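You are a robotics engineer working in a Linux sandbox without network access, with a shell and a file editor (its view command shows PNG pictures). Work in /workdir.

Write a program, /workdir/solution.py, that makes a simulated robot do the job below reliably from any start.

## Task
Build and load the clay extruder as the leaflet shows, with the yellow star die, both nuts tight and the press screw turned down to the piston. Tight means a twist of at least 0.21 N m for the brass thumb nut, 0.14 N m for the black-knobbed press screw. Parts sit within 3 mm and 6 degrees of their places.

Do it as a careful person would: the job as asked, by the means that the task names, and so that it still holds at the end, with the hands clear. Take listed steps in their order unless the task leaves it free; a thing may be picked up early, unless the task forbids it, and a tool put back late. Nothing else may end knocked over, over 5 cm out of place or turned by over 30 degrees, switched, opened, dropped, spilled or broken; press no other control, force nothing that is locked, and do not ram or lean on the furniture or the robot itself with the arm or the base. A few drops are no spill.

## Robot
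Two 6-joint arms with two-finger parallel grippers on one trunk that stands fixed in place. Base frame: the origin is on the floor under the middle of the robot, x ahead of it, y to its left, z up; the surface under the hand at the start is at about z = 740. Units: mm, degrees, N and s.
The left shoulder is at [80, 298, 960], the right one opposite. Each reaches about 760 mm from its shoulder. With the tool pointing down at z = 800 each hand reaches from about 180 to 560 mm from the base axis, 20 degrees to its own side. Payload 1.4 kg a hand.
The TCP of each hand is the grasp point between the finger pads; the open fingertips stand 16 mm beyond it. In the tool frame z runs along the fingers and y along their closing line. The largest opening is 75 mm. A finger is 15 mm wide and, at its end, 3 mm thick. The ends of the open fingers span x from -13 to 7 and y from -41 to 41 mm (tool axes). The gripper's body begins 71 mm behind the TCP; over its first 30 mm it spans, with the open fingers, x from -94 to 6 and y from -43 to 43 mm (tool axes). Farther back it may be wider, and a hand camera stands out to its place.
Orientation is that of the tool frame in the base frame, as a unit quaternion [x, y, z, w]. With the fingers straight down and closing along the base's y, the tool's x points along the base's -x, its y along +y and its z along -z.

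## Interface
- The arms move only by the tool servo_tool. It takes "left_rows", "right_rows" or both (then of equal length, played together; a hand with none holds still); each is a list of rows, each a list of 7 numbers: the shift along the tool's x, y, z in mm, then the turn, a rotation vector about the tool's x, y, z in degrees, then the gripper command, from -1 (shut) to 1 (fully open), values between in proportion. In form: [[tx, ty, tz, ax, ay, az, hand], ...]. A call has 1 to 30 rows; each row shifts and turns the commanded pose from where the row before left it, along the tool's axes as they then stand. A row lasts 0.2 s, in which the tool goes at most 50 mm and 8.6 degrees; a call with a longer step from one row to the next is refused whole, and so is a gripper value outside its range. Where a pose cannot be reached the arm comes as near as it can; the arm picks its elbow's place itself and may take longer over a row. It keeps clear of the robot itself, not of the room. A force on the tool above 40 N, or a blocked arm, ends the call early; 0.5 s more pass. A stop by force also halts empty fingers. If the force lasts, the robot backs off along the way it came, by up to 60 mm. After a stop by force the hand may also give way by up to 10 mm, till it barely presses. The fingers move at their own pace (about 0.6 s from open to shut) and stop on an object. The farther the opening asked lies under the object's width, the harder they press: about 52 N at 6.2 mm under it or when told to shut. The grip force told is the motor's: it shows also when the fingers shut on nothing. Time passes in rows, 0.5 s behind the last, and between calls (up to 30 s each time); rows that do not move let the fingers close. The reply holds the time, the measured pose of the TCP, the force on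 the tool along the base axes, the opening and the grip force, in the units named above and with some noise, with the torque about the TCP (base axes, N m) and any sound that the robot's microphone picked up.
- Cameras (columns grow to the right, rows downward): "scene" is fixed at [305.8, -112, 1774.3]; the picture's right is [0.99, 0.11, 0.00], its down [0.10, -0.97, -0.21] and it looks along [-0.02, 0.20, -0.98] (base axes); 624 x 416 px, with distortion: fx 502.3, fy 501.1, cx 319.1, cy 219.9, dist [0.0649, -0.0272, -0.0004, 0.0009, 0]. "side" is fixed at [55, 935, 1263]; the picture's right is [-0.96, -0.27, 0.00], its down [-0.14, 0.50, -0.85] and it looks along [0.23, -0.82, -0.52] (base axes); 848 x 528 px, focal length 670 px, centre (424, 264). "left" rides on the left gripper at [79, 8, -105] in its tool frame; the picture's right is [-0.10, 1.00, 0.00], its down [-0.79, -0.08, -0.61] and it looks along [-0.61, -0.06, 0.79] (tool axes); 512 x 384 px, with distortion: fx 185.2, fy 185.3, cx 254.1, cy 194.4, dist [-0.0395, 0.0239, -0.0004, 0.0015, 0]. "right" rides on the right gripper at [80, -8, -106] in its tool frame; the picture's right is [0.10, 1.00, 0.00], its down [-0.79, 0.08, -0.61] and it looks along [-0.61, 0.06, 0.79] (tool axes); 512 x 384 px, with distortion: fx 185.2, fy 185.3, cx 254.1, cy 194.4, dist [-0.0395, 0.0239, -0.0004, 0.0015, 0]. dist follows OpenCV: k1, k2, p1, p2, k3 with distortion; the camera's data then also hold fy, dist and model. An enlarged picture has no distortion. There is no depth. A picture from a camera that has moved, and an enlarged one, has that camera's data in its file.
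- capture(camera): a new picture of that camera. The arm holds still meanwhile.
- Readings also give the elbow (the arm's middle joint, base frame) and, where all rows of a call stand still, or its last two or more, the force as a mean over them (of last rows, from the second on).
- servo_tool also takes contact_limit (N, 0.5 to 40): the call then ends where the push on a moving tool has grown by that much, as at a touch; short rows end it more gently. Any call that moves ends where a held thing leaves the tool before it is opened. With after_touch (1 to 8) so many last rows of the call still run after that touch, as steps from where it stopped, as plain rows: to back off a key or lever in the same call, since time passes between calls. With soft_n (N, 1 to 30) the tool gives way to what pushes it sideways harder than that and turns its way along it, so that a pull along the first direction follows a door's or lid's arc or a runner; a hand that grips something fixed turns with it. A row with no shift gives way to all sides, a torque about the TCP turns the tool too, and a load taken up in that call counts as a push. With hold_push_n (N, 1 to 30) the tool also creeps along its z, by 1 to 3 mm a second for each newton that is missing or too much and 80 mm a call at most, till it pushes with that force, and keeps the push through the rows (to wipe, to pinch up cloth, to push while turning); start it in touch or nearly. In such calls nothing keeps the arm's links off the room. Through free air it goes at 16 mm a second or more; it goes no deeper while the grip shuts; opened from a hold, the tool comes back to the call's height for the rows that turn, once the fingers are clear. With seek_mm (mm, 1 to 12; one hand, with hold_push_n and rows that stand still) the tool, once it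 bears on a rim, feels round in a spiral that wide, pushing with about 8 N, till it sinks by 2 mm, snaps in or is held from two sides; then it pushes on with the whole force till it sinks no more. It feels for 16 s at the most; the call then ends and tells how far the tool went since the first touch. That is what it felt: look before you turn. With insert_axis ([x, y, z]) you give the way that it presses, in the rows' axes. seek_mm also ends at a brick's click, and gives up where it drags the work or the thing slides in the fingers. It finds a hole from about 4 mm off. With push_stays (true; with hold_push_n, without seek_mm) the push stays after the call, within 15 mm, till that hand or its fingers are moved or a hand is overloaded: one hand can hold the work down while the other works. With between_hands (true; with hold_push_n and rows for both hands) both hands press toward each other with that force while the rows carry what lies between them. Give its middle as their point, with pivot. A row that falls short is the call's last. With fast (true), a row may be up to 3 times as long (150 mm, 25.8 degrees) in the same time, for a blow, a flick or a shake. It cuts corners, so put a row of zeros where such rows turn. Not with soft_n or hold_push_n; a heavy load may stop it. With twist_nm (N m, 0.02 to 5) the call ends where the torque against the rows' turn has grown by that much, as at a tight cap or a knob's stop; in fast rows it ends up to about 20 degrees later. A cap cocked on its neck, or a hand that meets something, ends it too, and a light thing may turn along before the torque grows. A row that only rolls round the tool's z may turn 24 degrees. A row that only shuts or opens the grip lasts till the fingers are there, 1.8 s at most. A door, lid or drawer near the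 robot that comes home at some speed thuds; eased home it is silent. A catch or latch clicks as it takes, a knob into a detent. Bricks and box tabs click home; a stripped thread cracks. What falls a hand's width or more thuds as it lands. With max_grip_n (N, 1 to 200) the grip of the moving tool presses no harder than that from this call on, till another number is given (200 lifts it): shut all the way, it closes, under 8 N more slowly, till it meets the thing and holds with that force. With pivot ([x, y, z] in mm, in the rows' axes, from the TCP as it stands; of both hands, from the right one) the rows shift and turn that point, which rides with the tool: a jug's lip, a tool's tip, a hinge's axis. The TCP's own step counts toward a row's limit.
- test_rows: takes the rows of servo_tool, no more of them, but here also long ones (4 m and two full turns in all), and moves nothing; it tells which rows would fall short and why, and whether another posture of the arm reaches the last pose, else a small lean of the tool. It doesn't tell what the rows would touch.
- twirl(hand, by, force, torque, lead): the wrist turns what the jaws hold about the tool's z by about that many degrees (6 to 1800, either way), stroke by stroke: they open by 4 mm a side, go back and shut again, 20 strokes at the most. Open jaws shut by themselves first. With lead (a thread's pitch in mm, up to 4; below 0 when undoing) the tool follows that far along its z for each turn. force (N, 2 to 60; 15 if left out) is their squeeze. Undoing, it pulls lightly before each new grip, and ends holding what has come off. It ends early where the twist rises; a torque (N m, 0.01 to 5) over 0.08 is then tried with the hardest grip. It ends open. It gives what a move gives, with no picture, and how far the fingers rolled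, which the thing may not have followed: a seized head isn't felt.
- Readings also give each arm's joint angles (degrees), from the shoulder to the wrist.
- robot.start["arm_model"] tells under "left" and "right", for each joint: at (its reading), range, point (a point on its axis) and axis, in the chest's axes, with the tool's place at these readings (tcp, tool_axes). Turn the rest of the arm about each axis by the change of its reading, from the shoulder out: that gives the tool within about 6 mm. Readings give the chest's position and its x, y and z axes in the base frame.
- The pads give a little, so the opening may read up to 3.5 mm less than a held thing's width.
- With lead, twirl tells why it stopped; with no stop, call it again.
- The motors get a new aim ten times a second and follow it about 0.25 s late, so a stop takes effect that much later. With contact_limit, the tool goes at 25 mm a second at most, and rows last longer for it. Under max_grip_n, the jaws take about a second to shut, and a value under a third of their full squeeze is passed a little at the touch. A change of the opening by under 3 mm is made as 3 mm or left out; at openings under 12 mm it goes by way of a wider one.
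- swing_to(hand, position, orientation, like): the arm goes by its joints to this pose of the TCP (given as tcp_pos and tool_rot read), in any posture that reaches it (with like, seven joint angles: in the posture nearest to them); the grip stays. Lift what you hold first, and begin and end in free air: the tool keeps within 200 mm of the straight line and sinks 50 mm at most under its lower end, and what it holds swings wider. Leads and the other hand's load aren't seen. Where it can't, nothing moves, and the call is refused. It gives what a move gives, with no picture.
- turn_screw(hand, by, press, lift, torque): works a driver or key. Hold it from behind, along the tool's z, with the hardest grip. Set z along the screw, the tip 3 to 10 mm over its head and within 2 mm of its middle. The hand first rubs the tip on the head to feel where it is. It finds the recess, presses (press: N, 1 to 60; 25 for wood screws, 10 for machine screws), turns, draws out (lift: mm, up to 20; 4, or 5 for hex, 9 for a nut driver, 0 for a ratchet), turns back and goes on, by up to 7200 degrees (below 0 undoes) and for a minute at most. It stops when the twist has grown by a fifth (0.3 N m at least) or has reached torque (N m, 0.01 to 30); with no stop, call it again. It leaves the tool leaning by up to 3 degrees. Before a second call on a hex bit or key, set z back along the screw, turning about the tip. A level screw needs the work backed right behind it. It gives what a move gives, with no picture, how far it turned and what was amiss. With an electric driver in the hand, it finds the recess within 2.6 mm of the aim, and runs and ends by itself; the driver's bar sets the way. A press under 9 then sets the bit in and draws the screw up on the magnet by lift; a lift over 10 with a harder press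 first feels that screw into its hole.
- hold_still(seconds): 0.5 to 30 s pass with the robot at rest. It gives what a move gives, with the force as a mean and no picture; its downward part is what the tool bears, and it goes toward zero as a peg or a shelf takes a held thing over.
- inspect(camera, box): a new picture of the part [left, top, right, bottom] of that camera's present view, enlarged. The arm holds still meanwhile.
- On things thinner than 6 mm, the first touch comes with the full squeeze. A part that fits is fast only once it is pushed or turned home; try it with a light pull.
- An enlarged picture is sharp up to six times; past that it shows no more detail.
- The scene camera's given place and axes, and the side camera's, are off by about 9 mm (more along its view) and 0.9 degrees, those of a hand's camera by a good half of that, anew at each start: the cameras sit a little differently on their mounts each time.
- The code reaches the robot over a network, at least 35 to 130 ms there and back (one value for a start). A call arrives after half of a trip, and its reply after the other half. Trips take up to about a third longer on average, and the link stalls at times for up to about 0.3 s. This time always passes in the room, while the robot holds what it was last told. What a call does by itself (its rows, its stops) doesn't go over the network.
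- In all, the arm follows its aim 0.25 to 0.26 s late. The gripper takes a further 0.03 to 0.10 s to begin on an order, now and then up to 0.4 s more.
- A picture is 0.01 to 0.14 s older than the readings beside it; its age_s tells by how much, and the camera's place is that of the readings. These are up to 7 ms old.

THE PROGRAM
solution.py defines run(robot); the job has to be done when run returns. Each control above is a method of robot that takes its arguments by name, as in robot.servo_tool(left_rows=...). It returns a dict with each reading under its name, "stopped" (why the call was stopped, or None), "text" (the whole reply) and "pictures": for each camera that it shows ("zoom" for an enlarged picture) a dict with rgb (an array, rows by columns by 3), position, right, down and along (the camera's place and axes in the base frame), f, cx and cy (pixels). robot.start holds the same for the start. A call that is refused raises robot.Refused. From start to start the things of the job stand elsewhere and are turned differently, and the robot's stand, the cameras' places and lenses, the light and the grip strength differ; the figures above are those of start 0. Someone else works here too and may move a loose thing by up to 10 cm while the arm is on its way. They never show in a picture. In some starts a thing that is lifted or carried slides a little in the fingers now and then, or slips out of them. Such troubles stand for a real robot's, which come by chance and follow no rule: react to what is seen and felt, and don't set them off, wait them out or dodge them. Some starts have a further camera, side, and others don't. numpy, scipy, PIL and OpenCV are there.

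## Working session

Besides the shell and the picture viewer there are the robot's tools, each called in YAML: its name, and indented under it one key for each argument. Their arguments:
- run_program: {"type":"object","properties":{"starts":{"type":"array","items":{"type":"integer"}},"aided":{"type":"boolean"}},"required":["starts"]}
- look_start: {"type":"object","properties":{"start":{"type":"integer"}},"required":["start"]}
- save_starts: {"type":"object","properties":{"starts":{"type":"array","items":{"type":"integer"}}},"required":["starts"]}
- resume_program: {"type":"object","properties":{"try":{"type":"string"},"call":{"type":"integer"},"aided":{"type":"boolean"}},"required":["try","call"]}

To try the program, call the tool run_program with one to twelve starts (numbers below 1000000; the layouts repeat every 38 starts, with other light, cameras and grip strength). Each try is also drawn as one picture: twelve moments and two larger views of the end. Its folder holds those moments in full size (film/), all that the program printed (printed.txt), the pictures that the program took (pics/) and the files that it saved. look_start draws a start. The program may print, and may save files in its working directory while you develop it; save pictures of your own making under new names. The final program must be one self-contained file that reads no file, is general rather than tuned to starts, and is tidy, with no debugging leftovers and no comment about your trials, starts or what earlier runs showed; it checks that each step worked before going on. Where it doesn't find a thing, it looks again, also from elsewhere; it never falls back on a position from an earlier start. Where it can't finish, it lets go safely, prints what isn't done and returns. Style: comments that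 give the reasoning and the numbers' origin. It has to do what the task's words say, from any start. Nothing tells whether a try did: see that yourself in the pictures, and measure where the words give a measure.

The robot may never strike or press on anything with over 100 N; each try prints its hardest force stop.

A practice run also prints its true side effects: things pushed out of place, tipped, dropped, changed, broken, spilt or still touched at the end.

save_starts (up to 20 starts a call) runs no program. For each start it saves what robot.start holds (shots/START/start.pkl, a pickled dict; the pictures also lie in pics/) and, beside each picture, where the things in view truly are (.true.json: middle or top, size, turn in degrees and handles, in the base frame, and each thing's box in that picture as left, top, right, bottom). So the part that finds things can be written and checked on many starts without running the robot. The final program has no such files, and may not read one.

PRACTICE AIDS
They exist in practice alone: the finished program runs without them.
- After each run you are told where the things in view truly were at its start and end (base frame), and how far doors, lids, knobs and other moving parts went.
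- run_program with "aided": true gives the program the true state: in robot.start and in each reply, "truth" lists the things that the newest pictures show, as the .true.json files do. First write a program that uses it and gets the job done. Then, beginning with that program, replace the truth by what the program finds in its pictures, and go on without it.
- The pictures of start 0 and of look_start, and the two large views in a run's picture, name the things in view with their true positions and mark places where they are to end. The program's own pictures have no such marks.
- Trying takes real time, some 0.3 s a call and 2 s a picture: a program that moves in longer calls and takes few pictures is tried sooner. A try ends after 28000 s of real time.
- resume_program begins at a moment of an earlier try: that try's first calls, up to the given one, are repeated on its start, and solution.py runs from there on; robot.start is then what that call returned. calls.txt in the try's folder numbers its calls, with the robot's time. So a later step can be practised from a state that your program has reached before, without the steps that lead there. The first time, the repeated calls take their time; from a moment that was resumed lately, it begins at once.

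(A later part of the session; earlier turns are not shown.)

run_program:
  starts: [4,6,7,11,14,17,19,39,41,48,54,56]

```text
start 4: the program ran to its end; ended at 89 s after 66 calls; force stops 0; side effects: none; picture: runs/035_start4/film.png
truly, at the start (base frame, mm): white catch tile middle [293.0, 155.0, 758.0], turned -90.0 degrees; silver die holder middle [288.0, 316.0, 758.0], turned 83.0 degrees; yellow star die middle [530.0, 160.0, 758.0], turned 162.0 degrees; aluminium barrel middle [393.0, 235.0, 782.0], turned -90.0 degrees; terracotta clay slug middle [560.0, 361.0, 760.0], turned -7.0 degrees; black piston middle [367.0, 417.0, 764.0], turned -70.0 degrees; steel spacer tube middle [488.0, 230.0, 789.0], turned -90.0 degrees; steel spacer tube middle [488.0, 300.0, 789.0], turned -90.0 degrees; red yoke middle [422.0, -90.0, 759.0], turned -158.0 degrees; brass thumb nut middle [436.0, -200.0, 759.0], turned 79.0 degrees; brass thumb nut middle [273.0, -224.0, 759.0], turned 31.0 degrees; black-knobbed press screw middle [537.0, -5.0, 761.0], turned -16.0 degrees; green strip die middle [288.0, -85.0, 758.0], turned -90.0 degrees; blue coil die middle [288.0, 75.0, 758.0], turned -90.0 degrees; extruder parts board middle [388.0, 70.0, 761.0], turned -90.0 degrees; red extruder stand middle [433.0, 70.0, 827.0], turned -90.0 degrees
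truly, at the end (base frame, mm): white catch tile middle [293.0, 155.0, 758.0], turned -90.0 degrees; silver die holder middle [288.0, 316.0, 758.0], turned 83.0 degrees; yellow star die middle [530.0, 160.0, 758.0], turned 162.0 degrees; aluminium barrel middle [393.0, 235.0, 782.0], turned -90.0 degrees; terracotta clay slug middle [560.0, 361.0, 760.0], turned -7.0 degrees; black piston middle [367.0, 417.0, 764.0], turned -70.0 degrees; steel spacer tube middle [488.0, 230.0, 789.0], turned -90.0 degrees; steel spacer tube middle [488.0, 300.0, 789.0], turned -90.0 degrees; red yoke middle [422.0, -90.0, 759.0], turned -158.0 degrees; brass thumb nut middle [436.0, -200.0, 759.0], turned 79.0 degrees; brass thumb nut middle [273.0, -224.0, 759.0], turned 31.0 degrees; black-knobbed press screw middle [537.0, -5.0, 761.0], turned -16.0 degrees
CRASH

start 6: the program ran to its end; ended at 40 s after 34 calls; force stops 0; side effects: none; picture: runs/035_start6/film.png
truly, at the start (base frame, mm): white catch tile middle [393.0, 155.0, 758.0], turned -90.0 degrees; silver die holder middle [398.0, 290.0, 758.0], turned -90.0 degrees; yellow star die middle [364.0, -161.0, 758.0], turned 172.0 degrees; aluminium barrel middle [509.0, 237.0, 782.0], turned 134.0 degrees; terracotta clay slug middle [470.0, 486.0, 760.0], turned -173.0 degrees; black piston middle [418.0, 407.0, 764.0], turned -117.0 degrees; steel spacer tube middle [588.0, 230.0, 789.0], turned -90.0 degrees; steel spacer tube middle [588.0, 300.0, 789.0], turned -90.0 degrees; red yoke middle [493.0, -121.0, 759.0], turned -89.0 degrees; brass thumb nut middle [397.0, -255.0, 759.0], turned -17.0 degrees; brass thumb nut middle [551.0, -189.0, 759.0], turned 10.0 degrees; black-knobbed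 press screw middle [570.0, -80.0, 767.0], turned -25.0 degrees; green strip die middle [388.0, -85.0, 758.0], turned -90.0 degrees
truly, at the end (base frame, mm): white catch tile middle [393.0, 155.0, 758.0], turned -90.0 degrees; silver die holder middle [398.0, 290.0, 758.0], turned -90.0 degrees; yellow star die middle [364.0, -161.0, 758.0], turned 172.0 degrees; aluminium barrel middle [509.0, 237.0, 782.0], turned 134.0 degrees; terracotta clay slug middle [470.0, 486.0, 760.0], turned -173.0 degrees; black piston middle [418.0, 407.0, 764.0], turned -117.0 degrees; steel spacer tube middle [588.0, 230.0, 789.0], turned -90.0 degrees; steel spacer tube middle [588.0, 300.0, 789.0], turned -90.0 degrees; red yoke middle [493.0, -121.0, 759.0], turned -89.0 degrees; brass thumb nut middle [397.0, -255.0, 759.0], turned -17.0 degrees; brass thumb nut middle [551.0, -189.0, 759.0], turned 10.0 degrees; black-knobbed press screw middle [570.0, -80.0, 767.0], turned -25.0 degrees
Could not begin: no free way was found.
Not done: white tile, die holder, yellow star die, barrel, clay slug, piston, spacer, spacer, yoke, thumb nut, thumb nut, press screw

start 7: the program ran to its end; ended at 91 s after 66 calls; force stops 0; side effects: none; picture: runs/035_start7/film.png
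truly, at the start (base frame, mm): white catch tile middle [393.0, 155.0, 758.0], turned -90.0 degrees; silver die holder middle [398.0, 327.0, 758.0], turned -111.0 degrees; yellow star die middle [388.0, -5.0, 758.0], turned -90.0 degrees; aluminium barrel middle [520.0, 246.0, 782.0], turned 107.0 degrees; terracotta clay slug middle [387.0, 492.0, 759.0], turned 4.0 degrees; black piston middle [615.0, 406.0, 764.0], turned -115.0 degrees; steel spacer tube middle [588.0, 230.0, 789.0], turned -90.0 degrees; steel spacer tube middle [588.0, 300.0, 789.0], turned -90.0 degrees; red yoke middle [453.0, -150.0, 759.0], turned 87.0 degrees; brass thumb nut middle [388.0, -170.0, 759.0], turned -90.0 degrees; brass thumb nut middle [545.0, -250.0, 759.0], turned -36.0 degrees; black-knobbed press screw middle [631.0, -141.0, 767.0], turned 92.0 degrees; green strip die middle [388.0, -85.0, 758.0], turned -90.0 degrees
truly, at the end (base frame, mm): white catch tile middle [393.0, 155.0, 758.0], turned -90.0 degrees; silver die holder middle [398.0, 327.0, 758.0], turned -111.0 degrees; yellow star die middle [388.0, -5.0, 758.0], turned -90.0 degrees; aluminium barrel middle [520.0, 246.0, 782.0], turned 107.0 degrees; terracotta clay slug middle [387.0, 492.0, 759.0], turned 4.0 degrees; black piston middle [615.0, 406.0, 764.0], turned -115.0 degrees; steel spacer tube middle [588.0, 230.0, 789.0], turned -90.0 degrees; steel spacer tube middle [588.0, 300.0, 789.0], turned -90.0 degrees; red yoke middle [453.0, -150.0, 759.0], turned 87.0 degrees; brass thumb nut middle [388.0, -170.0, 759.0], turned -90.0 degrees; brass thumb nut middle [545.0, -250.0, 759.0], turned -36.0 degrees; black-knobbed press screw middle [631.0, -141.0, 767.0], turned 92.0 degrees
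CRASH

start 11: the program ran to its end; ended at 93 s after 66 calls; force stops 0; side effects: none; picture: runs/035_start11/film.png
truly, at the start (base frame, mm): white catch tile middle [376.0, 158.0, 758.0], turned 167.0 degrees; silver die holder middle [417.0, 456.0, 757.0], turned 9.0 degrees; yellow star die middle [531.0, -73.0, 758.0], turned 25.0 degrees; aluminium barrel middle [443.0, 235.0, 782.0], turned -90.0 degrees; terracotta clay slug middle [400.0, 323.0, 772.0], turned -169.0 degrees; black piston middle [555.0, 373.0, 764.0], turned 84.0 degrees; steel spacer tube middle [538.0, 230.0, 789.0], turned -90.0 degrees; steel spacer tube middle [538.0, 300.0, 789.0], turned -90.0 degrees; red yoke middle [423.0, -145.0, 759.0], turned -90.0 degrees; brass thumb nut middle [345.0, -289.0, 759.0], turned -121.0 degrees; brass thumb nut middle [516.0, -207.0, 759.0], turned 144.0 degrees; black-knobbed press screw middle [572.0, 129.0, 767.0], turned -122.0 degrees; green strip die middle [338.0, -85.0, 758.0], turned -90.0 degrees; blue coil die middle [338.0, 75.0, 758.0], turned -90.0 degrees; extruder parts board middle [438.0, 70.0, 761.0], turned -90.0 degrees; red extruder stand middle [483.0, 70.0, 827.0], turned -90.0 degrees
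truly, at the end (base frame, mm): white catch tile middle [376.0, 158.0, 758.0], turned 167.0 degrees; silver die holder middle [417.0, 456.0, 757.0], turned 9.0 degrees; yellow star die middle [531.0, -73.0, 758.0], turned 25.0 degrees; aluminium barrel middle [443.0, 235.0, 782.0], turned -90.0 degrees; terracotta clay slug middle [400.0, 323.0, 772.0], turned -169.0 degrees; black piston middle [555.0, 373.0, 764.0], turned 84.0 degrees; steel spacer tube middle [538.0, 230.0, 789.0], turned -90.0 degrees; steel spacer tube middle [538.0, 300.0, 789.0], turned -90.0 degrees; red yoke middle [423.0, -145.0, 759.0], turned -90.0 degrees; brass thumb nut middle [345.0, -289.0, 759.0], turned -121.0 degrees; brass thumb nut middle [516.0, -207.0, 759.0], turned 144.0 degrees; black-knobbed press screw middle [572.0, 129.0, 767.0], turned -122.0 degrees
CRASH

start 14: the program ran to its end; ended at 94 s after 66 calls; force stops 0; side effects: none; picture: runs/035_start14/film.png
truly, at the start (base frame, mm): white catch tile middle [407.0, 223.0, 758.0], turned -37.0 degrees; silver die holder middle [396.0, 386.0, 758.0], turned 105.0 degrees; yellow star die middle [424.0, 34.0, 758.0], turned -144.0 degrees; aluminium barrel middle [493.0, 285.0, 782.0], turned -90.0 degrees; terracotta clay slug middle [486.0, 546.0, 759.0], turned -175.0 degrees; black piston middle [664.0, 388.0, 752.0], turned -65.0 degrees; steel spacer tube middle [588.0, 280.0, 789.0], turned -90.0 degrees; steel spacer tube middle [588.0, 350.0, 789.0], turned -90.0 degrees; red yoke middle [473.0, -95.0, 759.0], turned -90.0 degrees; brass thumb nut middle [556.0, -156.0, 759.0], turned 55.0 degrees; brass thumb nut middle [421.0, -175.0, 759.0], turned 5.0 degrees; black-knobbed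 press screw middle [689.0, -94.0, 755.0], turned -100.0 degrees; green strip die middle [388.0, -35.0, 758.0], turned -90.0 degrees; blue coil die middle [388.0, 125.0, 758.0], turned -90.0 degrees; extruder parts board middle [488.0, 120.0, 761.0], turned -90.0 degrees; red extruder stand middle [533.0, 120.0, 827.0], turned -90.0 degrees
truly, at the end (base frame, mm): white catch tile middle [407.0, 223.0, 758.0], turned -37.0 degrees; silver die holder middle [396.0, 386.0, 758.0], turned 105.0 degrees; yellow star die middle [424.0, 34.0, 758.0], turned -144.0 degrees; aluminium barrel middle [493.0, 285.0, 782.0], turned -90.0 degrees; terracotta clay slug middle [486.0, 546.0, 759.0], turned -175.0 degrees; black piston middle [664.0, 388.0, 752.0], turned -65.0 degrees; steel spacer tube middle [588.0, 280.0, 789.0], turned -90.0 degrees; steel spacer tube middle [588.0, 350.0, 789.0], turned -90.0 degrees; red yoke middle [473.0, -95.0, 759.0], turned -90.0 degrees; brass thumb nut middle [556.0, -156.0, 759.0], turned 55.0 degrees; brass thumb nut middle [421.0, -175.0, 759.0], turned 5.0 degrees; black-knobbed press screw middle [689.0, -94.0, 755.0], turned -100.0 degrees
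CRASH

start 17: the program ran to its end; ended at 93 s after 66 calls; force stops 0; side effects: none; picture: runs/035_start17/film.png
truly, at the start (base frame, mm): white catch tile middle [296.0, 87.0, 758.0], turned -40.0 degrees; silver die holder middle [270.0, 303.0, 758.0], turned 80.0 degrees; yellow star die middle [333.0, -106.0, 758.0], turned 58.0 degrees; aluminium barrel middle [393.0, 135.0, 782.0], turned -90.0 degrees; terracotta clay slug middle [520.0, 274.0, 772.0], turned 6.0 degrees; black piston middle [447.0, 275.0, 764.0], turned 19.0 degrees; steel spacer tube middle [488.0, 130.0, 789.0], turned -90.0 degrees; steel spacer tube middle [488.0, 200.0, 789.0], turned -90.0 degrees; red yoke middle [406.0, -245.0, 759.0], turned -94.0 degrees; brass thumb nut middle [258.0, -270.0, 759.0], turned -120.0 degrees; brass thumb nut middle [515.0, -293.0, 759.0], turned -176.0 degrees; black-knobbed press screw middle [579.0, -285.0, 755.0], turned 91.0 degrees; blue coil die middle [288.0, -25.0, 758.0], turned -90.0 degrees; green strip die middle [288.0, -185.0, 758.0], turned -90.0 degrees; extruder parts board middle [388.0, -30.0, 761.0], turned -90.0 degrees; red extruder stand middle [433.0, -30.0, 827.0], turned -90.0 degrees
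truly, at the end (base frame, mm): white catch tile middle [296.0, 87.0, 758.0], turned -40.0 degrees; silver die holder middle [270.0, 303.0, 758.0], turned 80.0 degrees; yellow star die middle [333.0, -106.0, 758.0], turned 58.0 degrees; aluminium barrel middle [393.0, 135.0, 782.0], turned -90.0 degrees; terracotta clay slug middle [520.0, 274.0, 772.0], turned 6.0 degrees; black piston middle [447.0, 275.0, 764.0], turned 19.0 degrees; steel spacer tube middle [488.0, 130.0, 789.0], turned -90.0 degrees; steel spacer tube middle [488.0, 200.0, 789.0], turned -90.0 degrees; red yoke middle [406.0, -245.0, 759.0], turned -94.0 degrees; brass thumb nut middle [258.0, -270.0, 759.0], turned -120.0 degrees; brass thumb nut middle [515.0, -293.0, 759.0], turned -176.0 degrees; black-knobbed press screw middle [579.0, -285.0, 755.0], turned 91.0 degrees
CRASH

start 19: the program ran to its end; ended at 1672 s after 925 calls; force stops 0; side effects: none; picture: runs/035_start19/film.png
truly, at the start (base frame, mm): white catch tile middle [312.0, 213.0, 758.0], turned -157.0 degrees; silver die holder middle [279.0, 340.0, 758.0], turned -3.0 degrees; yellow star die middle [339.0, 34.0, 758.0], turned -61.0 degrees; aluminium barrel middle [393.0, 285.0, 782.0], turned -90.0 degrees; terracotta clay slug middle [447.0, 548.0, 759.0], turned 3.0 degrees; black piston middle [281.0, 452.0, 764.0], turned -125.0 degrees; steel spacer tube middle [488.0, 280.0, 789.0], turned -90.0 degrees; steel spacer tube middle [488.0, 350.0, 789.0], turned -90.0 degrees; red yoke middle [399.0, -103.0, 759.0], turned 86.0 degrees; brass thumb nut middle [273.0, -174.0, 759.0], turned 85.0 degrees; brass thumb nut middle [267.0, -253.0, 759.0], turned -85.0 degrees; black-knobbed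 press screw middle [521.0, -26.0, 767.0], turned 70.0 degrees; green strip die middle [288.0, -35.0, 758.0], turned -90.0 degrees; blue coil die middle [288.0, 125.0, 758.0], turned -90.0 degrees; extruder parts board middle [388.0, 120.0, 761.0], turned -90.0 degrees; red extruder stand middle [433.0, 120.0, 827.0], turned -90.0 degrees
truly, at the end (base frame, mm): white catch tile middle [432.0, 122.0, 767.0], turned -91.0 degrees; silver die holder middle [431.0, 122.0, 800.0], turned -90.0 degrees; yellow star die middle [431.0, 122.0, 808.0], turned -17.0 degrees; aluminium barrel middle [431.0, 122.0, 836.0], turned -166.0 degrees; terracotta clay slug middle [431.0, 122.0, 835.0], turned 137.0 degrees; black piston middle [431.0, 122.0, 867.0], turned 159.0 degrees; steel spacer tube middle [432.0, 179.0, 843.0], turned -105.0 degrees; steel spacer tube middle [431.0, 65.0, 843.0], turned -120.0 degrees; red yoke middle [432.0, 123.0, 888.0], turned 90.0 degrees; brass thumb nut middle [432.0, 179.0, 898.0], turned 127.0 degrees; brass thumb nut middle [431.0, 65.0, 898.0], turned -47.0 degrees; black-knobbed press screw middle [432.0, 123.0, 915.0], turned 26.0 degrees
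Setback with the press screw: the fingers missed the press screw.

start 39: the program ran to its end; ended at 90 s after 66 calls; force stops 0; side effects: none; picture: runs/035_start39/film.png
truly, at the start (base frame, mm): white catch tile middle [320.0, 128.0, 758.0], turned -124.0 degrees; silver die holder middle [379.0, 319.0, 758.0], turned 34.0 degrees; yellow star die middle [351.0, -54.0, 758.0], turned -113.0 degrees; aluminium barrel middle [479.0, 199.0, 782.0], turned 176.0 degrees; terracotta clay slug middle [430.0, 431.0, 760.0], turned 108.0 degrees; black piston middle [520.0, 329.0, 764.0], turned -56.0 degrees; steel spacer tube middle [538.0, 180.0, 789.0], turned -90.0 degrees; steel spacer tube middle [538.0, 250.0, 789.0], turned -90.0 degrees; red yoke middle [423.0, -195.0, 759.0], turned -90.0 degrees; brass thumb nut middle [364.0, -371.0, 750.0], turned 150.0 degrees; brass thumb nut middle [321.0, -306.0, 759.0], turned -148.0 degrees; black-knobbed press screw middle [612.0, -67.0, 755.0], turned 13.0 degrees; green strip die middle [338.0, -135.0, 758.0], turned -90.0 degrees; blue coil die middle [338.0, 25.0, 758.0], turned -90.0 degrees; extruder parts board middle [438.0, 20.0, 761.0], turned -90.0 degrees; red extruder stand middle [483.0, 20.0, 827.0], turned -90.0 degrees
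truly, at the end (base frame, mm): white catch tile middle [320.0, 128.0, 758.0], turned -124.0 degrees; silver die holder middle [379.0, 319.0, 758.0], turned 34.0 degrees; yellow star die middle [351.0, -54.0, 758.0], turned -113.0 degrees; aluminium barrel middle [479.0, 199.0, 782.0], turned 176.0 degrees; terracotta clay slug middle [430.0, 431.0, 760.0], turned 108.0 degrees; black piston middle [520.0, 329.0, 764.0], turned -56.0 degrees; steel spacer tube middle [538.0, 180.0, 789.0], turned -90.0 degrees; steel spacer tube middle [538.0, 250.0, 789.0], turned -90.0 degrees; red yoke middle [423.0, -195.0, 759.0], turned -90.0 degrees; brass thumb nut middle [364.0, -371.0, 750.0], turned 150.0 degrees; brass thumb nut middle [321.0, -306.0, 759.0], turned -148.0 degrees; black-knobbed press screw middle [612.0, -67.0, 755.0], turned 13.0 degrees
CRASH

start 41: the program ran to its end; ended at 98 s after 66 calls; force stops 0; side effects: none; picture: runs/035_start41/film.png
truly, at the start (base frame, mm): white catch tile middle [299.0, -2.0, 758.0], turned -83.0 degrees; silver die holder middle [315.0, 461.0, 757.0], turned -107.0 degrees; yellow star die middle [536.0, 51.0, 758.0], turned -40.0 degrees; aluminium barrel middle [291.0, 218.0, 782.0], turned 130.0 degrees; terracotta clay slug middle [441.0, 339.0, 772.0], turned -52.0 degrees; black piston middle [564.0, 324.0, 752.0], turned 10.0 degrees; steel spacer tube middle [488.0, 230.0, 789.0], turned -90.0 degrees; steel spacer tube middle [488.0, 300.0, 789.0], turned -90.0 degrees; red yoke middle [348.0, -128.0, 759.0], turned -89.0 degrees; brass thumb nut middle [473.0, -239.0, 759.0], turned 45.0 degrees; brass thumb nut middle [319.0, -295.0, 759.0], turned -9.0 degrees;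 black-knobbed press screw middle [471.0, -68.0, 767.0], turned 165.0 degrees; green strip die middle [288.0, -85.0, 758.0], turned -90.0 degrees; blue coil die middle [288.0, 75.0, 758.0], turned -90.0 degrees; extruder parts board middle [388.0, 70.0, 761.0], turned -90.0 degrees; red extruder stand middle [433.0, 70.0, 827.0], turned -90.0 degrees
truly, at the end (base frame, mm): white catch tile middle [299.0, -2.0, 758.0], turned -83.0 degrees; silver die holder middle [315.0, 461.0, 757.0], turned -107.0 degrees; yellow star die middle [536.0, 51.0, 758.0], turned -40.0 degrees; aluminium barrel middle [291.0, 218.0, 782.0], turned 130.0 degrees; terracotta clay slug middle [441.0, 339.0, 772.0], turned -52.0 degrees; black piston middle [564.0, 324.0, 752.0], turned 10.0 degrees; steel spacer tube middle [488.0, 230.0, 789.0], turned -90.0 degrees; steel spacer tube middle [488.0, 300.0, 789.0], turned -90.0 degrees; red yoke middle [348.0, -128.0, 759.0], turned -89.0 degrees; brass thumb nut middle [473.0, -239.0, 759.0], turned 45.0 degrees; brass thumb nut middle [319.0, -295.0, 759.0], turned -9.0 degrees; black-knobbed press screw middle [471.0, -68.0, 767.0], turned 165.0 degrees
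CRASH

start 48: the program ran to its end; ended at 88 s after 66 calls; force stops 0; side effects: none; picture: runs/035_start48/film.png
truly, at the start (base frame, mm): white catch tile middle [321.0, 55.0, 758.0], turned 150.0 degrees; silver die holder middle [291.0, 224.0, 758.0], turned -113.0 degrees; yellow star die middle [524.0, -164.0, 758.0], turned -58.0 degrees; aluminium barrel middle [393.0, 135.0, 782.0], turned -90.0 degrees; terracotta clay slug middle [456.0, 307.0, 772.0], turned 106.0 degrees; black piston middle [551.0, 257.0, 759.0], turned 21.0 degrees; steel spacer tube middle [488.0, 130.0, 789.0], turned -90.0 degrees; steel spacer tube middle [488.0, 200.0, 789.0], turned -90.0 degrees; red yoke middle [373.0, -245.0, 759.0], turned -90.0 degrees; brass thumb nut middle [301.0, -281.0, 759.0], turned 86.0 degrees; brass thumb nut middle [320.0, -346.0, 759.0], turned -126.0 degrees; black-knobbed press screw middle [429.0, -159.0, 767.0], turned 146.0 degrees; blue coil die middle [288.0, -25.0, 758.0], turned -90.0 degrees; green strip die middle [288.0, -185.0, 758.0], turned -90.0 degrees; red extruder stand middle [433.0, -30.0, 827.0], turned -90.0 degrees; extruder parts board middle [388.0, -30.0, 761.0], turned -90.0 degrees
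truly, at the end (base frame, mm): white catch tile middle [321.0, 55.0, 758.0], turned 150.0 degrees; silver die holder middle [291.0, 224.0, 758.0], turned -113.0 degrees; yellow star die middle [524.0, -164.0, 758.0], turned -58.0 degrees; aluminium barrel middle [393.0, 135.0, 782.0], turned -90.0 degrees; terracotta clay slug middle [456.0, 307.0, 772.0], turned 106.0 degrees; black piston middle [551.0, 257.0, 759.0], turned 21.0 degrees; steel spacer tube middle [488.0, 130.0, 789.0], turned -90.0 degrees; steel spacer tube middle [488.0, 200.0, 789.0], turned -90.0 degrees; red yoke middle [373.0, -245.0, 759.0], turned -90.0 degrees; brass thumb nut middle [301.0, -281.0, 759.0], turned 86.0 degrees; brass thumb nut middle [320.0, -346.0, 759.0], turned -126.0 degrees; black-knobbed press screw middle [429.0, -159.0, 767.0], turned 146.0 degrees
CRASH

start 54: the program ran to its end; ended at 96 s after 66 calls; force stops 0; side effects: none; picture: runs/035_start54/film.png
truly, at the start (base frame, mm): white catch tile middle [393.0, 255.0, 758.0], turned -90.0 degrees; silver die holder middle [367.0, 379.0, 758.0], turned 64.0 degrees; yellow star die middle [359.0, 90.0, 758.0], turned 10.0 degrees; aluminium barrel middle [493.0, 335.0, 782.0], turned -90.0 degrees; terracotta clay slug middle [515.0, 480.0, 772.0], turned -160.0 degrees; black piston middle [459.0, 561.0, 759.0], turned 30.0 degrees; steel spacer tube middle [588.0, 330.0, 789.0], turned -90.0 degrees; steel spacer tube middle [588.0, 400.0, 789.0], turned -90.0 degrees; red yoke middle [454.0, -46.0, 759.0], turned -180.0 degrees; brass thumb nut middle [384.0, -224.0, 754.0], turned 3.0 degrees; brass thumb nut middle [491.0, -144.0, 759.0], turned -81.0 degrees; black-knobbed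 press screw middle [458.0, 37.0, 767.0], turned -107.0 degrees; green strip die middle [388.0, 15.0, 758.0], turned -90.0 degrees; blue coil die middle [388.0, 175.0, 758.0], turned -90.0 degrees; extruder parts board middle [488.0, 170.0, 761.0], turned -90.0 degrees; red extruder stand middle [533.0, 170.0, 827.0], turned -90.0 degrees
truly, at the end (base frame, mm): white catch tile middle [393.0, 255.0, 758.0], turned -90.0 degrees; silver die holder middle [367.0, 379.0, 758.0], turned 64.0 degrees; yellow star die middle [359.0, 90.0, 758.0], turned 10.0 degrees; aluminium barrel middle [493.0, 335.0, 782.0], turned -90.0 degrees; terracotta clay slug middle [515.0, 480.0, 772.0], turned -160.0 degrees; black piston middle [459.0, 561.0, 759.0], turned 30.0 degrees; steel spacer tube middle [588.0, 330.0, 789.0], turned -90.0 degrees; steel spacer tube middle [588.0, 400.0, 789.0], turned -90.0 degrees; red yoke middle [454.0, -46.0, 759.0], turned -180.0 degrees; brass thumb nut middle [384.0, -224.0, 754.0], turned 3.0 degrees; brass thumb nut middle [491.0, -144.0, 759.0], turned -81.0 degrees; black-knobbed press screw middle [458.0, 37.0, 767.0], turned -107.0 degrees
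CRASH

start 56: the program ran to its end; ended at 95 s after 66 calls; force stops 0; side effects: none; picture: runs/035_start56/film.png
truly, at the start (base frame, mm): white catch tile middle [293.0, 255.0, 758.0], turned -90.0 degrees; silver die holder middle [287.0, 422.0, 758.0], turned -171.0 degrees; yellow star die middle [319.0, 86.0, 758.0], turned 139.0 degrees; aluminium barrel middle [393.0, 335.0, 782.0], turned -90.0 degrees; terracotta clay slug middle [372.0, 591.0, 759.0], turned 2.0 degrees; black piston middle [557.0, 459.0, 752.0], turned 165.0 degrees; steel spacer tube middle [488.0, 330.0, 789.0], turned -90.0 degrees; steel spacer tube middle [488.0, 400.0, 789.0], turned -90.0 degrees; red yoke middle [413.0, -15.0, 759.0], turned 94.0 degrees; brass thumb nut middle [294.0, -200.0, 759.0], turned -24.0 degrees; brass thumb nut middle [328.0, -108.0, 759.0], turned -53.0 degrees; black-knobbed press screw middle [534.0, 44.0, 760.0], turned 70.0 degrees; green strip die middle [288.0, 15.0, 758.0], turned -90.0 degrees; blue coil die middle [288.0, 175.0, 758.0], turned -90.0 degrees; extruder parts board middle [388.0, 170.0, 761.0], turned -90.0 degrees; red extruder stand middle [433.0, 170.0, 827.0], turned -90.0 degrees
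truly, at the end (base frame, mm): white catch tile middle [293.0, 255.0, 758.0], turned -90.0 degrees; silver die holder middle [287.0, 422.0, 758.0], turned -171.0 degrees; yellow star die middle [319.0, 86.0, 758.0], turned 139.0 degrees; aluminium barrel middle [393.0, 335.0, 782.0], turned -90.0 degrees; terracotta clay slug middle [372.0, 591.0, 759.0], turned 2.0 degrees; black piston middle [557.0, 459.0, 752.0], turned 165.0 degrees; steel spacer tube middle [488.0, 330.0, 789.0], turned -90.0 degrees; steel spacer tube middle [488.0, 400.0, 789.0], turned -90.0 degrees; red yoke middle [413.0, -15.0, 759.0], turned 94.0 degrees; brass thumb nut middle [294.0, -200.0, 759.0], turned -24.0 degrees; brass thumb nut middle [328.0, -108.0, 759.0], turned -53.0 degrees; black-knobbed press screw middle [534.0, 44.0, 760.0], turned 70.0 degrees
CRASH
```

```bash
cd /workdir; tail -22 runs/035_start4/log.txt | cut -c1-200; echo; for s in 7 11 14 17 39 41 48 54 56; do tail -4 runs/035_start$s/log.txt | head -2 | cut -c1-160; done; echo; tail -20 runs/035_start6/log.txt | cut -c1-200
```

```text
    try: _run(robot)
         ~~~~^^^^^^^
  File "solution.py", line 2445, in run
    while done < len(STEPS) and job.carry_out(done + 1, STEPS[done]):
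                                ~~~~~~~~~~~~~^^^^^^^^^^^^^^^^^^^^^^^
  File "solution.py", line 2550, in carry
    ok = _carry(self, number, step)
  File "solution.py", line 2402, in carry_out
    if not holding and (attempt or self.anything_moved()):
                                   ~~~~~~~~~~~~~~~~~~~^^
  File "solution.py", line 1697, in anything_moved
    return self.unmoved(things, self.overview()) != things
           ~~~~~~~~~~~~^^^^^^^^^^^^^^^^^^^^^^^^^
  File "solution.py", line 1690, in unmoved
    say('   change', getattr(getattr(thing, 'kind', 0), 'name', 'clutter'), (view.sample(change, pixels)[shown] > 1.5).sum() / max(shown.sum(), 1), np.percentile(view.sample(change, pixels), 70))
                                                                             ~~~~~~~~~~~^^^^^^^^^^^^^^^^
  File "solution.py", line 388, in sample
    flat = pixels.reshape(len(pixels), -1, 2).astype(np.float32)
           ~~~~~~~~~~~~~~^^^^^^^^^^^^^^^^^^^^
ValueError: cannot reshape array of size 0 into shape (0,newaxis,2)

[66 89s 113r] END

           ~~~~~~~~~~~~~~^^^^^^^^^^^^^^^^^^^^
ValueError: cannot reshape array of size 0 into shape (0,newaxis,2)
           ~~~~~~~~~~~~~~^^^^^^^^^^^^^^^^^^^^
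ValueError: cannot reshape array of size 0 into shape (0,newaxis,2)
           ~~~~~~~~~~~~~~^^^^^^^^^^^^^^^^^^^^
ValueError: cannot reshape array of size 0 into shape (0,newaxis,2)
           ~~~~~~~~~~~~~~^^^^^^^^^^^^^^^^^^^^
ValueError: cannot reshape array of size 0 into shape (0,newaxis,2)
           ~~~~~~~~~~~~~~^^^^^^^^^^^^^^^^^^^^
ValueError: cannot reshape array of size 0 into shape (0,newaxis,2)
           ~~~~~~~~~~~~~~^^^^^^^^^^^^^^^^^^^^
ValueError: cannot reshape array of size 0 into shape (0,newaxis,2)
           ~~~~~~~~~~~~~~^^^^^^^^^^^^^^^^^^^^
ValueError: cannot reshape array of size 0 into shape (0,newaxis,2)
           ~~~~~~~~~~~~~~^^^^^^^^^^^^^^^^^^^^
ValueError: cannot reshape array of size 0 into shape (0,newaxis,2)
           ~~~~~~~~~~~~~~^^^^^^^^^^^^^^^^^^^^
ValueError: cannot reshape array of size 0 into shape (0,newaxis,2)

[4 7s 7r] SCENE 0.73 [0.66, 0.24, 0.66, 0.23, 0.35, 0.26, 0.27, 0.19, 0.73, 0.72]
[15 7s 15r] SURVEY [] 1
[24 25s 32r]   cam miss [ 38.68 -11.26  43.36  -3.87  -3.71   0.55]
[34 40s 45r] END
```

```bash
cd /workdir && sed -n 1,128p src/20_shapes.py | sed -n 60,128p; sed -n 157,258p src/20_shapes.py; ls runs/035_start6/fits | head -20
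```

```text
        way = np.subtract(b, a)
        n = int(np.clip(norm(way) / 4, 3, 30))
        return self.curve(a + np.outer((np.arange(n) + .5) / n, way), np.tile(way, (n, 1)), weight)

    def rectangle(self, half_x, half_y, z, x=0, y=0, weight=1):
        ends = [(x + half_x * i, y + half_y * j, z) for i, j in ((1, 1), (-1, 1), (-1, -1), (1, -1))]
        for k in range(4):
            self.line(ends[k], ends[k - 1], weight)
        return self

    def circle(self, radius, z, x=0, y=0, weight=1):
        a = np.linspace(0, 2 * np.pi, 48 if radius > 12 else 24, endpoint=False)
        points = np.c_[x + radius * np.cos(a), y + radius * np.sin(a), z + 0 * a]
        return self.curve(points, np.c_[-np.sin(a), np.cos(a), 0 * a], weight)

    def wall(self, radius, bottom, top, x=0, y=0, weight=1):
        """A round wall, whose two outlines depend on where it is seen from."""
        n = int(np.clip((top - bottom) / 3, 3, 20))
        self.walls.append((x, y, radius, bottom + (top - bottom) * (np.arange(n) + .5) / n, weight))
        return self

    def rim(self, points, face):
        """A closed edge of a black thing, which shows well only where it is the outline.
        Face is 1 if the flat side next to it looks up, and -1 if down."""
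        ways = np.roll(points, -1, 0) - np.roll(points, 1, 0)
        self.rims.append((slice(len(self.fixed), len(self.fixed) + len(points)), face))
        return self.curve(points, ways)

    def edges(self, eye):
        rows = [self.fixed.copy()]
        for span, face in self.rims:
            rim = rows[0][span]
            toward = eye - rim[:, :3]
            rim[:, 6] *= np.where((toward * rim[:, :3])[:, :2].sum(1) * face * toward[:, 2] < 0, 1, .1)
        for x, y, radius, heights, weight in self.walls:
            toward = np.arctan2(eye[1] - y, eye[0] - x)
            aside = np.arccos(min(radius / (np.hypot(eye[0] - x, eye[1] - y) + 1e-9), 1))
            for a in (toward + aside, toward - aside) if aside > .5 else ():
                row = [x + radius * np.cos(a), y + radius * np.sin(a), 0, 0, 0, 1, weight]
                rows.append(row + np.outer(heights, np.eye(7)[2]))
        return np.vstack(rows)

    def hides(self, points, eye):
        """Which points lie behind more than a graze of the solids."""
        length = norm(eye - points)
        way = (eye - points) / length[:, None] + 1e-9
        inside = np.zeros(len(points))
        for solid in self.solids:
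            a, b = solid.span(points, way)
            a, b = np.maximum(a, 0), np.minimum(b, length)
            inside += np.maximum(b - a, 0)
            for hole in self.holes:
                c, d = hole.span(points, way)
                inside -= np.maximum(np.minimum(d, b) - np.maximum(c, a), 0)
        return inside > 1.5

    def distance(self, points):
        return np.min([solid.distance(points) for solid in self.solids], 0)

    @cached_property
    def skin(self):
        """Points all over the outside, to test it against other things."""
        points = [self.fixed[:, :3]]
        for x, y, radius, heights, _ in self.walls:
            a, z = (g.ravel() for g in np.meshgrid(np.arange(12) * np.pi / 6, heights[::2]))
            points.append(np.c_[x + radius * np.cos(a), y + radius * np.sin(a), z])
        return np.vstack(points)



    def hides(self, points, eye):
        return np.any([shape.hides(apply(inv(at), points), apply(inv(at), eye)) for shape, at in self.members], 0)


# All sizes below were measured by fitting these models to enlarged pictures.
TABLE = -12                     # the board is 12 thick
BOARD = Box(150, 380, TABLE, 0, x=-45)
BLOCK = Box(30, 30, 0, 30, x=45, y=-200)
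RODS, ROD_TOP, ROD_NECK = (57, -57), 151.1, 134.3     # a rod is thinner above its neck


def stand_shape():
    posts = [Cylinder(r, z0, z1, y=y) for y in RODS for r, z0, z1 in ((8.9, 12, 42), (3.8, 42, 151))]
    s = Shape(Box(48, 85, 0, 12), *posts)
    s.rectangle(48, 85, 12).rectangle(48, 85, 0, weight=.3).rectangle(26, 26, 12, weight=.5)
    for y in RODS:
        s.circle(9, 42, y=y).wall(9, 17, 42, y=y, weight=.3)
        s.wall(3.9, 42, 137, y=y).wall(3.9, 137, 149, y=y).circle(3.05, ROD_TOP, y=y, weight=.5)
    return s


def bench_shape():
    """The board with its wooden block, and the stand where it is at the start."""
    stand = stand_shape()
    s = Shape(BLOCK, *stand.solids)
    s.fixed, s.walls = stand.fixed, stand.walls
    s.rectangle(150, 380, 0, x=-45, weight=.7)
    return s.rectangle(30, 30, 30, 45, -200, weight=.5).circle(6.45, 30, 45, -200)


def tile_shape():
    s = Shape(Box(24.9, 24.9, .9, 11.1), Box(24.1, 24.1, 0, 12))      # its edges are rounded
    for half, z in ((24.1, 0), (24.9, .9), (24.9, 11.1), (24.1, 12)):
        s.rectangle(half, half, z, weight=.7)
    return s


def holder_shape():
    s = Shape(Box(72, 29, 0, 12), holes=(Cylinder(23.7, 8, 12), Cylinder(15, 0, 8)))
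    s.rectangle(72, 29, 12).rectangle(72, 29, 0, weight=.4)
    s.circle(23.7, 12).circle(23.7, 8, weight=.4).circle(15, 8).circle(15, 0, weight=.4)
    for x in RODS:
        s.circle(4.7, 12, x).circle(4.7, 0, x)
    return s


def puck_shape(radius, height, inset, rise):
    """A cylinder whose rims are chamfered by inset and rise."""
    s = Shape(Cylinder(radius, rise, height - rise), Cylinder(radius - inset, 0, rise),
              Cylinder(radius - inset, height - rise, height))
    for face, rim in ((0, rise), (height, height - rise)):
        s.circle(radius - inset, face, weight=.7).circle(radius, rim, weight=.7)
    return s.wall(radius, rise, height - rise)


def barrel_shape():
    s = Shape(Cylinder(27.5, 0, 60), holes=(Cylinder(20, 9, 60), Cylinder(23.7, 0, 9)))
    s.circle(27.5, 60).circle(20, 60).wall(27.5, 9, 60).circle(27.8, 8.1).circle(27.8, 2.1)
    return s.circle(27.5, 0, weight=.4).circle(23.7, 0)


def spacer_shape():
    s = Shape(Cylinder(7.8, 0, 74)).wall(7.8, 0, 74)
    return s.circle(7.8, 74).circle(4.3, 74).circle(7.8, 0).circle(4.3, 0)


def yoke_shape():
    s = Shape(Box(72, 18, 0, 10), Cylinder(12.7, 10, 15))
    s.rectangle(72, 18, 10).rectangle(72, 18, 0, weight=.4)
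    s.circle(12.7, 15).circle(12.7, 10, weight=.5).circle(6.3, 15).circle(6.3, 0)
    for x in RODS:
        s.circle(4.55, 10, x).circle(4.55, 0, x)
    return s


def nut_shape():
    s = Shape(Cylinder(14.5, 5, 15), Cylinder(7.5, 0, 5)).wall(14.5, 5, 15).wall(7.5, 0, 5)
    s.circle(14.5, 15).circle(14.5, 5, weight=.6).circle(4.25, 15)
    return s.circle(7.5, 0).circle(7.5, 5).circle(4.7, 0)


def screw_shape():
    s = Shape(Cylinder(20.5, 57.7, 72), Cylinder(5, 0, 53), Cylinder(11, 53, 57.7))
    s.wall(5.4, 2, 52).circle(3.7, 0, weight=.3).circle(9, 53.2, weight=.3).wall(22.3, 57.7, 69.5)
    a = np.arange(60) * np.pi / 30
    out, along = np.c_[np.cos(a), np.sin(a), 0 * a], np.c_[-np.sin(a), np.cos(a), 0 * a]
    for z in 3.3 + 4 * np.arange(12):       # the thread's crests
        s.curve(5.5 * out[::6] + (0, 0, z), along[::6], .7)
    for z, radius, face in ((72, 18.7, 1), (69.5, 21.7, 1), (57.7, 21.7, -1)):      # the six-lobed knob
        s.rim((radius + 1.3 * np.cos(6 * a))[:, None] * out + (0, 0, z), face)
    return s


STAND, BENCH = stand_shape(), bench_shape()
GROUND = Thing(Shape(BOARD, Box(900, 900, TABLE - 50, TABLE)))
# The leaflet is an A3 card that leans back by 30 degrees; its origin is the middle of its foot.
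LEAFLET = Shape(Box(152, 210, -6, 0, x=152)).rectangle(152, 210, 0, x=152)
LEAFLET_LEAN = Ry(-60.3)
# The slab that the arms stand on, in the robot's base frame.
PLATFORM = Shape(Box(121, 435, 790, 862, x=40))

0003_10_bench.jpg
0003_1_bench.jpg
0003_2_bench.jpg
0003_3_bench.jpg
0003_4_bench.jpg
0003_5_bench.jpg
0003_6_bench.jpg
0003_7_bench.jpg
0003_8_bench.jpg
0003_9_bench.jpg
0004_11_bench.jpg
0018_12_bench.jpg
0021_13_bench.jpg
0024_14_bench.jpg
0027_15_bench.jpg
0030_16_bench.jpg
```

```bash
cd /workdir && cat src/30_vision.py; cat dev/mont.py
```

```text
# --------------------------------------------------------------- edge fitting

Fit = namedtuple("Fit", "pose cov score count")


class View:
    """One picture and its lens."""

    def __init__(self, picture):
        self.rgb = np.ascontiguousarray(np.asarray(picture["rgb"])[..., :3])
        self.size = np.array(self.rgb.shape[1::-1])
        self.f = float(picture["f"])
        self.centre = np.array([picture["cx"], picture["cy"]]) - .5   # pixel middles are whole here
        # The root evens out the contrast between dark and bright regions.
        self.tone = np.sqrt(cv2.GaussianBlur(self.rgb.astype(np.float32), (0, 0), .8) + 10)
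        self.maps = {}

    def project(self, points):
        return points[..., :2] / np.maximum(points[..., 2:], 1) * self.f + self.centre

    def shows(self, pixels):
        inside = (pixels > 2) & (pixels < self.size - 3)
        return inside[..., 0] & inside[..., 1]

    def sample(self, image, pixels):
        flat = pixels.reshape(len(pixels), -1, 2).astype(np.float32)
        values = cv2.remap(image, flat, None, cv2.INTER_LINEAR, borderMode=cv2.BORDER_REPLICATE)
        return values.reshape(*pixels.shape[:-1], -1)

    def edge_maps(self, blur):
        """For eight directions, how clear an edge runs near each pixel (0 to 1)."""
        if blur not in self.maps:
            image = cv2.GaussianBlur(self.tone, (0, 0), blur / 2)
            gx, gy = (cv2.Sobel(image, cv2.CV_32F, *d) / 4 for d in ((1, 0), (0, 1)))
            xx, xy, yy = (cv2.transform(g, np.ones((1, 3))) for g in (gx * gx, gx * gy, gy * gy))
            maps = []
            for a in np.arange(8) * np.pi / 4:
                excess = (xx - yy) * float(np.cos(a)) + xy * float(2 * np.sin(a))
                clear = np.maximum(excess, 0)
                clear /= clear + (xx + yy - excess) / 2 + 1 / blur
                maps.append(cv2.GaussianBlur(clear, (0, 0), blur * .7))
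            self.maps[blur] = np.array(maps)
        return self.maps[blur]

    def rate(self, poses, edges, blur):
        """How well the edges meet those of the picture, for each of many poses."""
        axes = poses[:, :3, :3].transpose(0, 2, 1)
        points = edges[:, :3] @ axes + poses[:, None, :3, 3]
        pixels = self.project(points)
        ways = self.project(points + .1 * edges[:, 3:6] @ axes) - pixels
        across = np.round(np.arctan2(ways[..., 0], -ways[..., 1]) * 8 / np.pi).astype(int) % 8
        at = np.clip(np.round(pixels).astype(int), 0, self.size - 1)
        values = np.where(self.shows(pixels), self.edge_maps(blur)[across, at[..., 1], at[..., 0]], .1)
        return values @ edges[:, 6] / edges[:, 6].sum()

    def steps(self, T, edges, reach):
        """The steps of colour across each edge point: their offsets (px), how clear
        they are, and how the point's own offset changes with a twist of T."""
        points, ways = apply(T, edges[:, :3]), edges[:, 3:6] @ T[:3, :3].T
        pixels = self.project(points)
        along = self.project(points + .1 * ways) - pixels
        along /= norm(along)[:, None] + 1e-12
        across = np.c_[-along[:, 1], along[:, 0]]
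        offsets = np.arange(-reach - 1., reach + 2)
        grid = (pixels[:, None, None] + offsets[:, None, None] * across[:, None, None]
                + np.array([-1.5, 0, 1.5])[:, None] * along[:, None, None])
        colours = self.sample(self.tone, grid).mean(2)
        slope = norm(colours[:, 2:] - colours[:, :-2])
        before, here, after = slope[:, :-2], slope[:, 1:-1], slope[:, 2:]
        peak = (here >= before) & (here > after)
        between = peak * (before - after) / np.minimum(2 * (before - 2 * here + after), -1e-6)
        depth = points[:, 2:]
        pull = self.f / depth * np.c_[across, -(across * points[:, :2] / depth).sum(1)] @ T[:3, :3]
        jacobian = np.c_[pull, np.radians(np.cross(edges[:, :3], pull))]
        return offsets[2:-2] + between, peak * here ** 2 / (here ** 2 + 1), jacobian


class Sight:
    """Pictures from one place of a camera, and the things that may stand in the way.

    Poses of shapes are in the camera's frame in visible, search and fit.
    """

    def __init__(self, views, camera, doubt, hiders):
        self.views, self.camera, self.doubt, self.hiders = views, camera, doubt, hiders

    def visible(self, shape, T, but=None):
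        edges = shape.edges(inv(T)[:3, 3])
        points = apply(T, edges[:, :3])
        keep = (points[:, 2] > 20) & np.any([v.shows(v.project(points)) for v in self.views], 0)
        world = inv(self.camera)
        others = [(h.shape, world @ h.place) for h in self.hiders if h is not but]
        for other, at in [(shape, T)] + others:
            rays = points[keep] / norm(points[keep])[:, None]
            if (norm(np.cross(rays, apply(at, other.middle))) < other.reach).any():
                local = inv(at)
                keep[keep] = ~other.hides(apply(local, points[keep]), local[:3, 3])
        return edges[keep]

    def rate(self, shape, places, blur):
        """How well the shape fits at each of many places (stand's frame), seen with a blur in mm."""
        view, poses = self.views[0], inv(self.camera) @ places
        edges = np.random.default_rng(0).permutation(self.visible(shape, poses[0]))[:70]
        if len(edges) < 8:
            return np.full(len(places), .1)
        return view.rate(poses, edges, int(np.clip(blur * view.f / poses[0, 2, 3], 2, 10)))

    def search(self, shape, guess, cov, but=None, tries=1500):
        """The merit and pose of the best of many random poses about the guess, narrowed down in rounds."""
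        view, random = self.views[0], np.random.default_rng(0)
        edges = self.visible(shape, guess, but)
        edges = random.permutation(edges[view.shows(view.project(apply(guess, edges[:, :3])))])[:140]
        if len(edges) < 8:
            return 0, guess
        root = np.linalg.cholesky(cov)
        draws = np.vstack([np.zeros(6), random.normal(size=(tries, 6))])
        for blur, scatter in ((5, .3), (3, .15), (2, .07), (2, 0)):
            merit = view.rate(guess @ twist(draws @ root.T), edges, blur) - .002 * norm(draws) ** 2
            best = draws[np.argsort(-merit)[:tries // 50]]
            draws = np.repeat(best, 25, 0)
            draws = np.vstack([best, draws + scatter * random.normal(size=draws.shape)])
        return merit.max(), guess @ twist(root @ best[0])

    def fit(self, shape, guess, cov, start=None, but=None, widths=(4, 2.5, 1.5, 1, 1)):
        """Draws the shape's edges onto the nearest steps of colour, ever more choosily.

        The score is the share of the edge points that end on a clear step.
        """
        T, prior = guess if start is None else start, np.linalg.inv(cov)
        for width in widths:
            edges = self.visible(shape, T, but)
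            shown = [edges[v.shows(v.project(apply(T, edges[:, :3])))] for v in self.views]
            weight = np.vstack(shown)[:, 6]
            if len(weight) < 8:
                return Fit(guess, cov, 0, 0)
            found = [v.steps(T, e, int(3 * width + 2)) for v, e in zip(self.views, shown) if len(e)]
            offsets, clear, jacobian = (np.vstack(part) for part in zip(*found))
            gone, step = untwist(inv(guess) @ T), np.zeros(6)
            for _ in range(4):
                miss = offsets - (jacobian @ step)[:, None]
                share = clear * np.exp(-.5 * (miss / width) ** 2)
                total = share.sum(1)
                trust = weight * total / (total + .25) / (2 * width) ** 2
                information = jacobian.T @ (jacobian * trust[:, None]) + prior
                pull = jacobian.T @ (trust * (share * miss).sum(1) / (total + 1e-9))
                step += np.linalg.solve(information, pull - prior @ (gone + step))
            T = T @ twist(step)
        return Fit(T, np.linalg.inv(information), weight @ share.max(1) / weight.sum(), weight.sum())

    def find(self, shape, guess, cov, but=None, wide=False):
        """Fits a shape in the stand's frame; cov is the doubt about the guess in its own axes.

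        Blur makes a thing look some tenths of a mm too large or small, so that part
        of its seeming distance is taken for an illusion and removed again.
        """
        guess = inv(self.camera) @ guess
        cov = cov + carried(self.doubt, inv(guess))
        ray = np.r_[shape.middle - inv(guess)[:3, 3], 0, 0, 0] * .35 / shape.reach
        loose = cov + np.outer(ray, ray)
        fits = [self.fit(shape, guess, loose, guess, but)]
        if wide:
            start = self.search(shape, guess, loose, but)[1]
            fits += [self.fit(shape, guess, loose, start, but, widths) for widths in ((4, 2.5, 1.5, 1), (1.5, 1, 1))]
        best = max(fits, key=lambda found: found.score)
        moved = cov @ np.linalg.solve(loose, untwist(inv(guess) @ best.pose))
        return best._replace(pose=self.camera @ guess @ twist(moved))

    def find_camera(self, wide=False):
        """Fits the bench, before anything is touched, and so tells where the camera truly is."""
        found = self.find(BENCH, np.eye(4), spread(.01, .001), wide=wide)
        camera = inv(found.pose) @ self.camera
        return found._replace(pose=camera, cov=carried(found.cov, inv(camera)))


def camera_place(picture):
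    """Where the robot believes the camera to be, in its base frame."""
    axes = np.array([picture["right"], picture["down"], picture["along"]], float).T
    return pose(Rotation.from_matrix(axes).as_matrix(), picture["position"])


def zoom(robot, name, points=None, margin=1.15):
    """A picture without distortion of these points (camera's frame), or of the whole view."""
    lens = robot.start["pictures"][name]
    size = np.array(np.shape(lens["rgb"])[1::-1])
    low, high = np.zeros(2), size
    if points is not None:
        pixels = points[:, :2] / np.maximum(points[:, 2:], 20) * lens["f"] + [lens["cx"], lens["cy"]]
        low, high = np.clip(pixels.min(0), 0, size), np.clip(pixels.max(0), 0, size)
        half = size / 2 * np.clip(margin * ((high - low) / size).max(), 1 / 6, 1)
        middle = np.clip((low + high) / 2, half, size - half)
        low, high = middle - half, middle + half
    box = [int(round(v)) for v in (*low, *high)]
    return View(robot.inspect(camera=name, box=box)["pictures"]["zoom"])

import sys,cv2,numpy as np
def mont(ims,cols,w=None,out='/tmp/m.png'):
    ims=[cv2.imread(i) if isinstance(i,str) else i for i in ims]
    w=w or max(i.shape[1] for i in ims)
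    ims=[cv2.resize(i,(w,int(i.shape[0]*w/i.shape[1])),interpolation=cv2.INTER_AREA) if i.shape[1]!=w else i for i in ims]
    h=max(i.shape[0] for i in ims)
    ims=[np.pad(i,((0,h-i.shape[0]),(0,0),(0,0))) for i in ims]
    while len(ims)%cols: ims.append(np.zeros_like(ims[0]))
    cv2.imwrite(out,np.vstack([np.hstack(ims[i:i+cols]) for i in range(0,len(ims),cols)]))
if __name__=='__main__':
    mont(sys.argv[3:],int(sys.argv[1]),int(sys.argv[2]) or None)
```

```bash
cd /workdir && python3 dev/mont.py 2 624 runs/035_start6/fits/0003_{1,9,10}_bench.jpg runs/035_start6/fits/0004_11_bench.jpg; grep -h SCENE runs/035_*/log.txt
```

```text
[4 8s 11r] SCENE 0.78 [0.78, 0.24, 0.78, 0.25, 0.78, 0.24]
[4 8s 8r] SCENE 0.8 [0.79, 0.25, 0.79, 0.25, 0.2, 0.19, 0.18, 0.24, 0.8, 0.61]
[4 8s 10r] SCENE 0.74 [0.74, 0.23, 0.74, 0.23, 0.74, 0.21]
[4 8s 10r] SCENE 0.77 [0.77, 0.28, 0.77, 0.28, 0.77, 0.28]
[4 8s 10r] SCENE 0.76 [0.24, 0.76, 0.76, 0.23, 0.76, 0.23]
[4 8s 7r] SCENE 0.72 [0.52, 0.73, 0.52, 0.73, 0.52, 0.73]
[4 8s 11r] SCENE 0.7 [0.7, 0.22, 0.7, 0.22, 0.7, 0.22]
[4 8s 10r] SCENE 0.69 [0.69, 0.22, 0.22, 0.69, 0.69, 0.22]
[4 8s 8r] SCENE 0.65 [0.24, 0.65, 0.26, 0.66, 0.3, 0.65, 0.26, 0.67, 0.24, 0.65]
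[4 8s 9r] SCENE 0.72 [0.28, 0.72, 0.72, 0.28, 0.28, 0.72]
[4 7s 7r] SCENE 0.73 [0.66, 0.24, 0.66, 0.23, 0.35, 0.26, 0.27, 0.19, 0.73, 0.72]
[4 7s 11r] SCENE 0.74 [0.74, 0.28, 0.74, 0.55, 0.23, 0.32, 0.22, 0.23, 0.28, 0.74]
```

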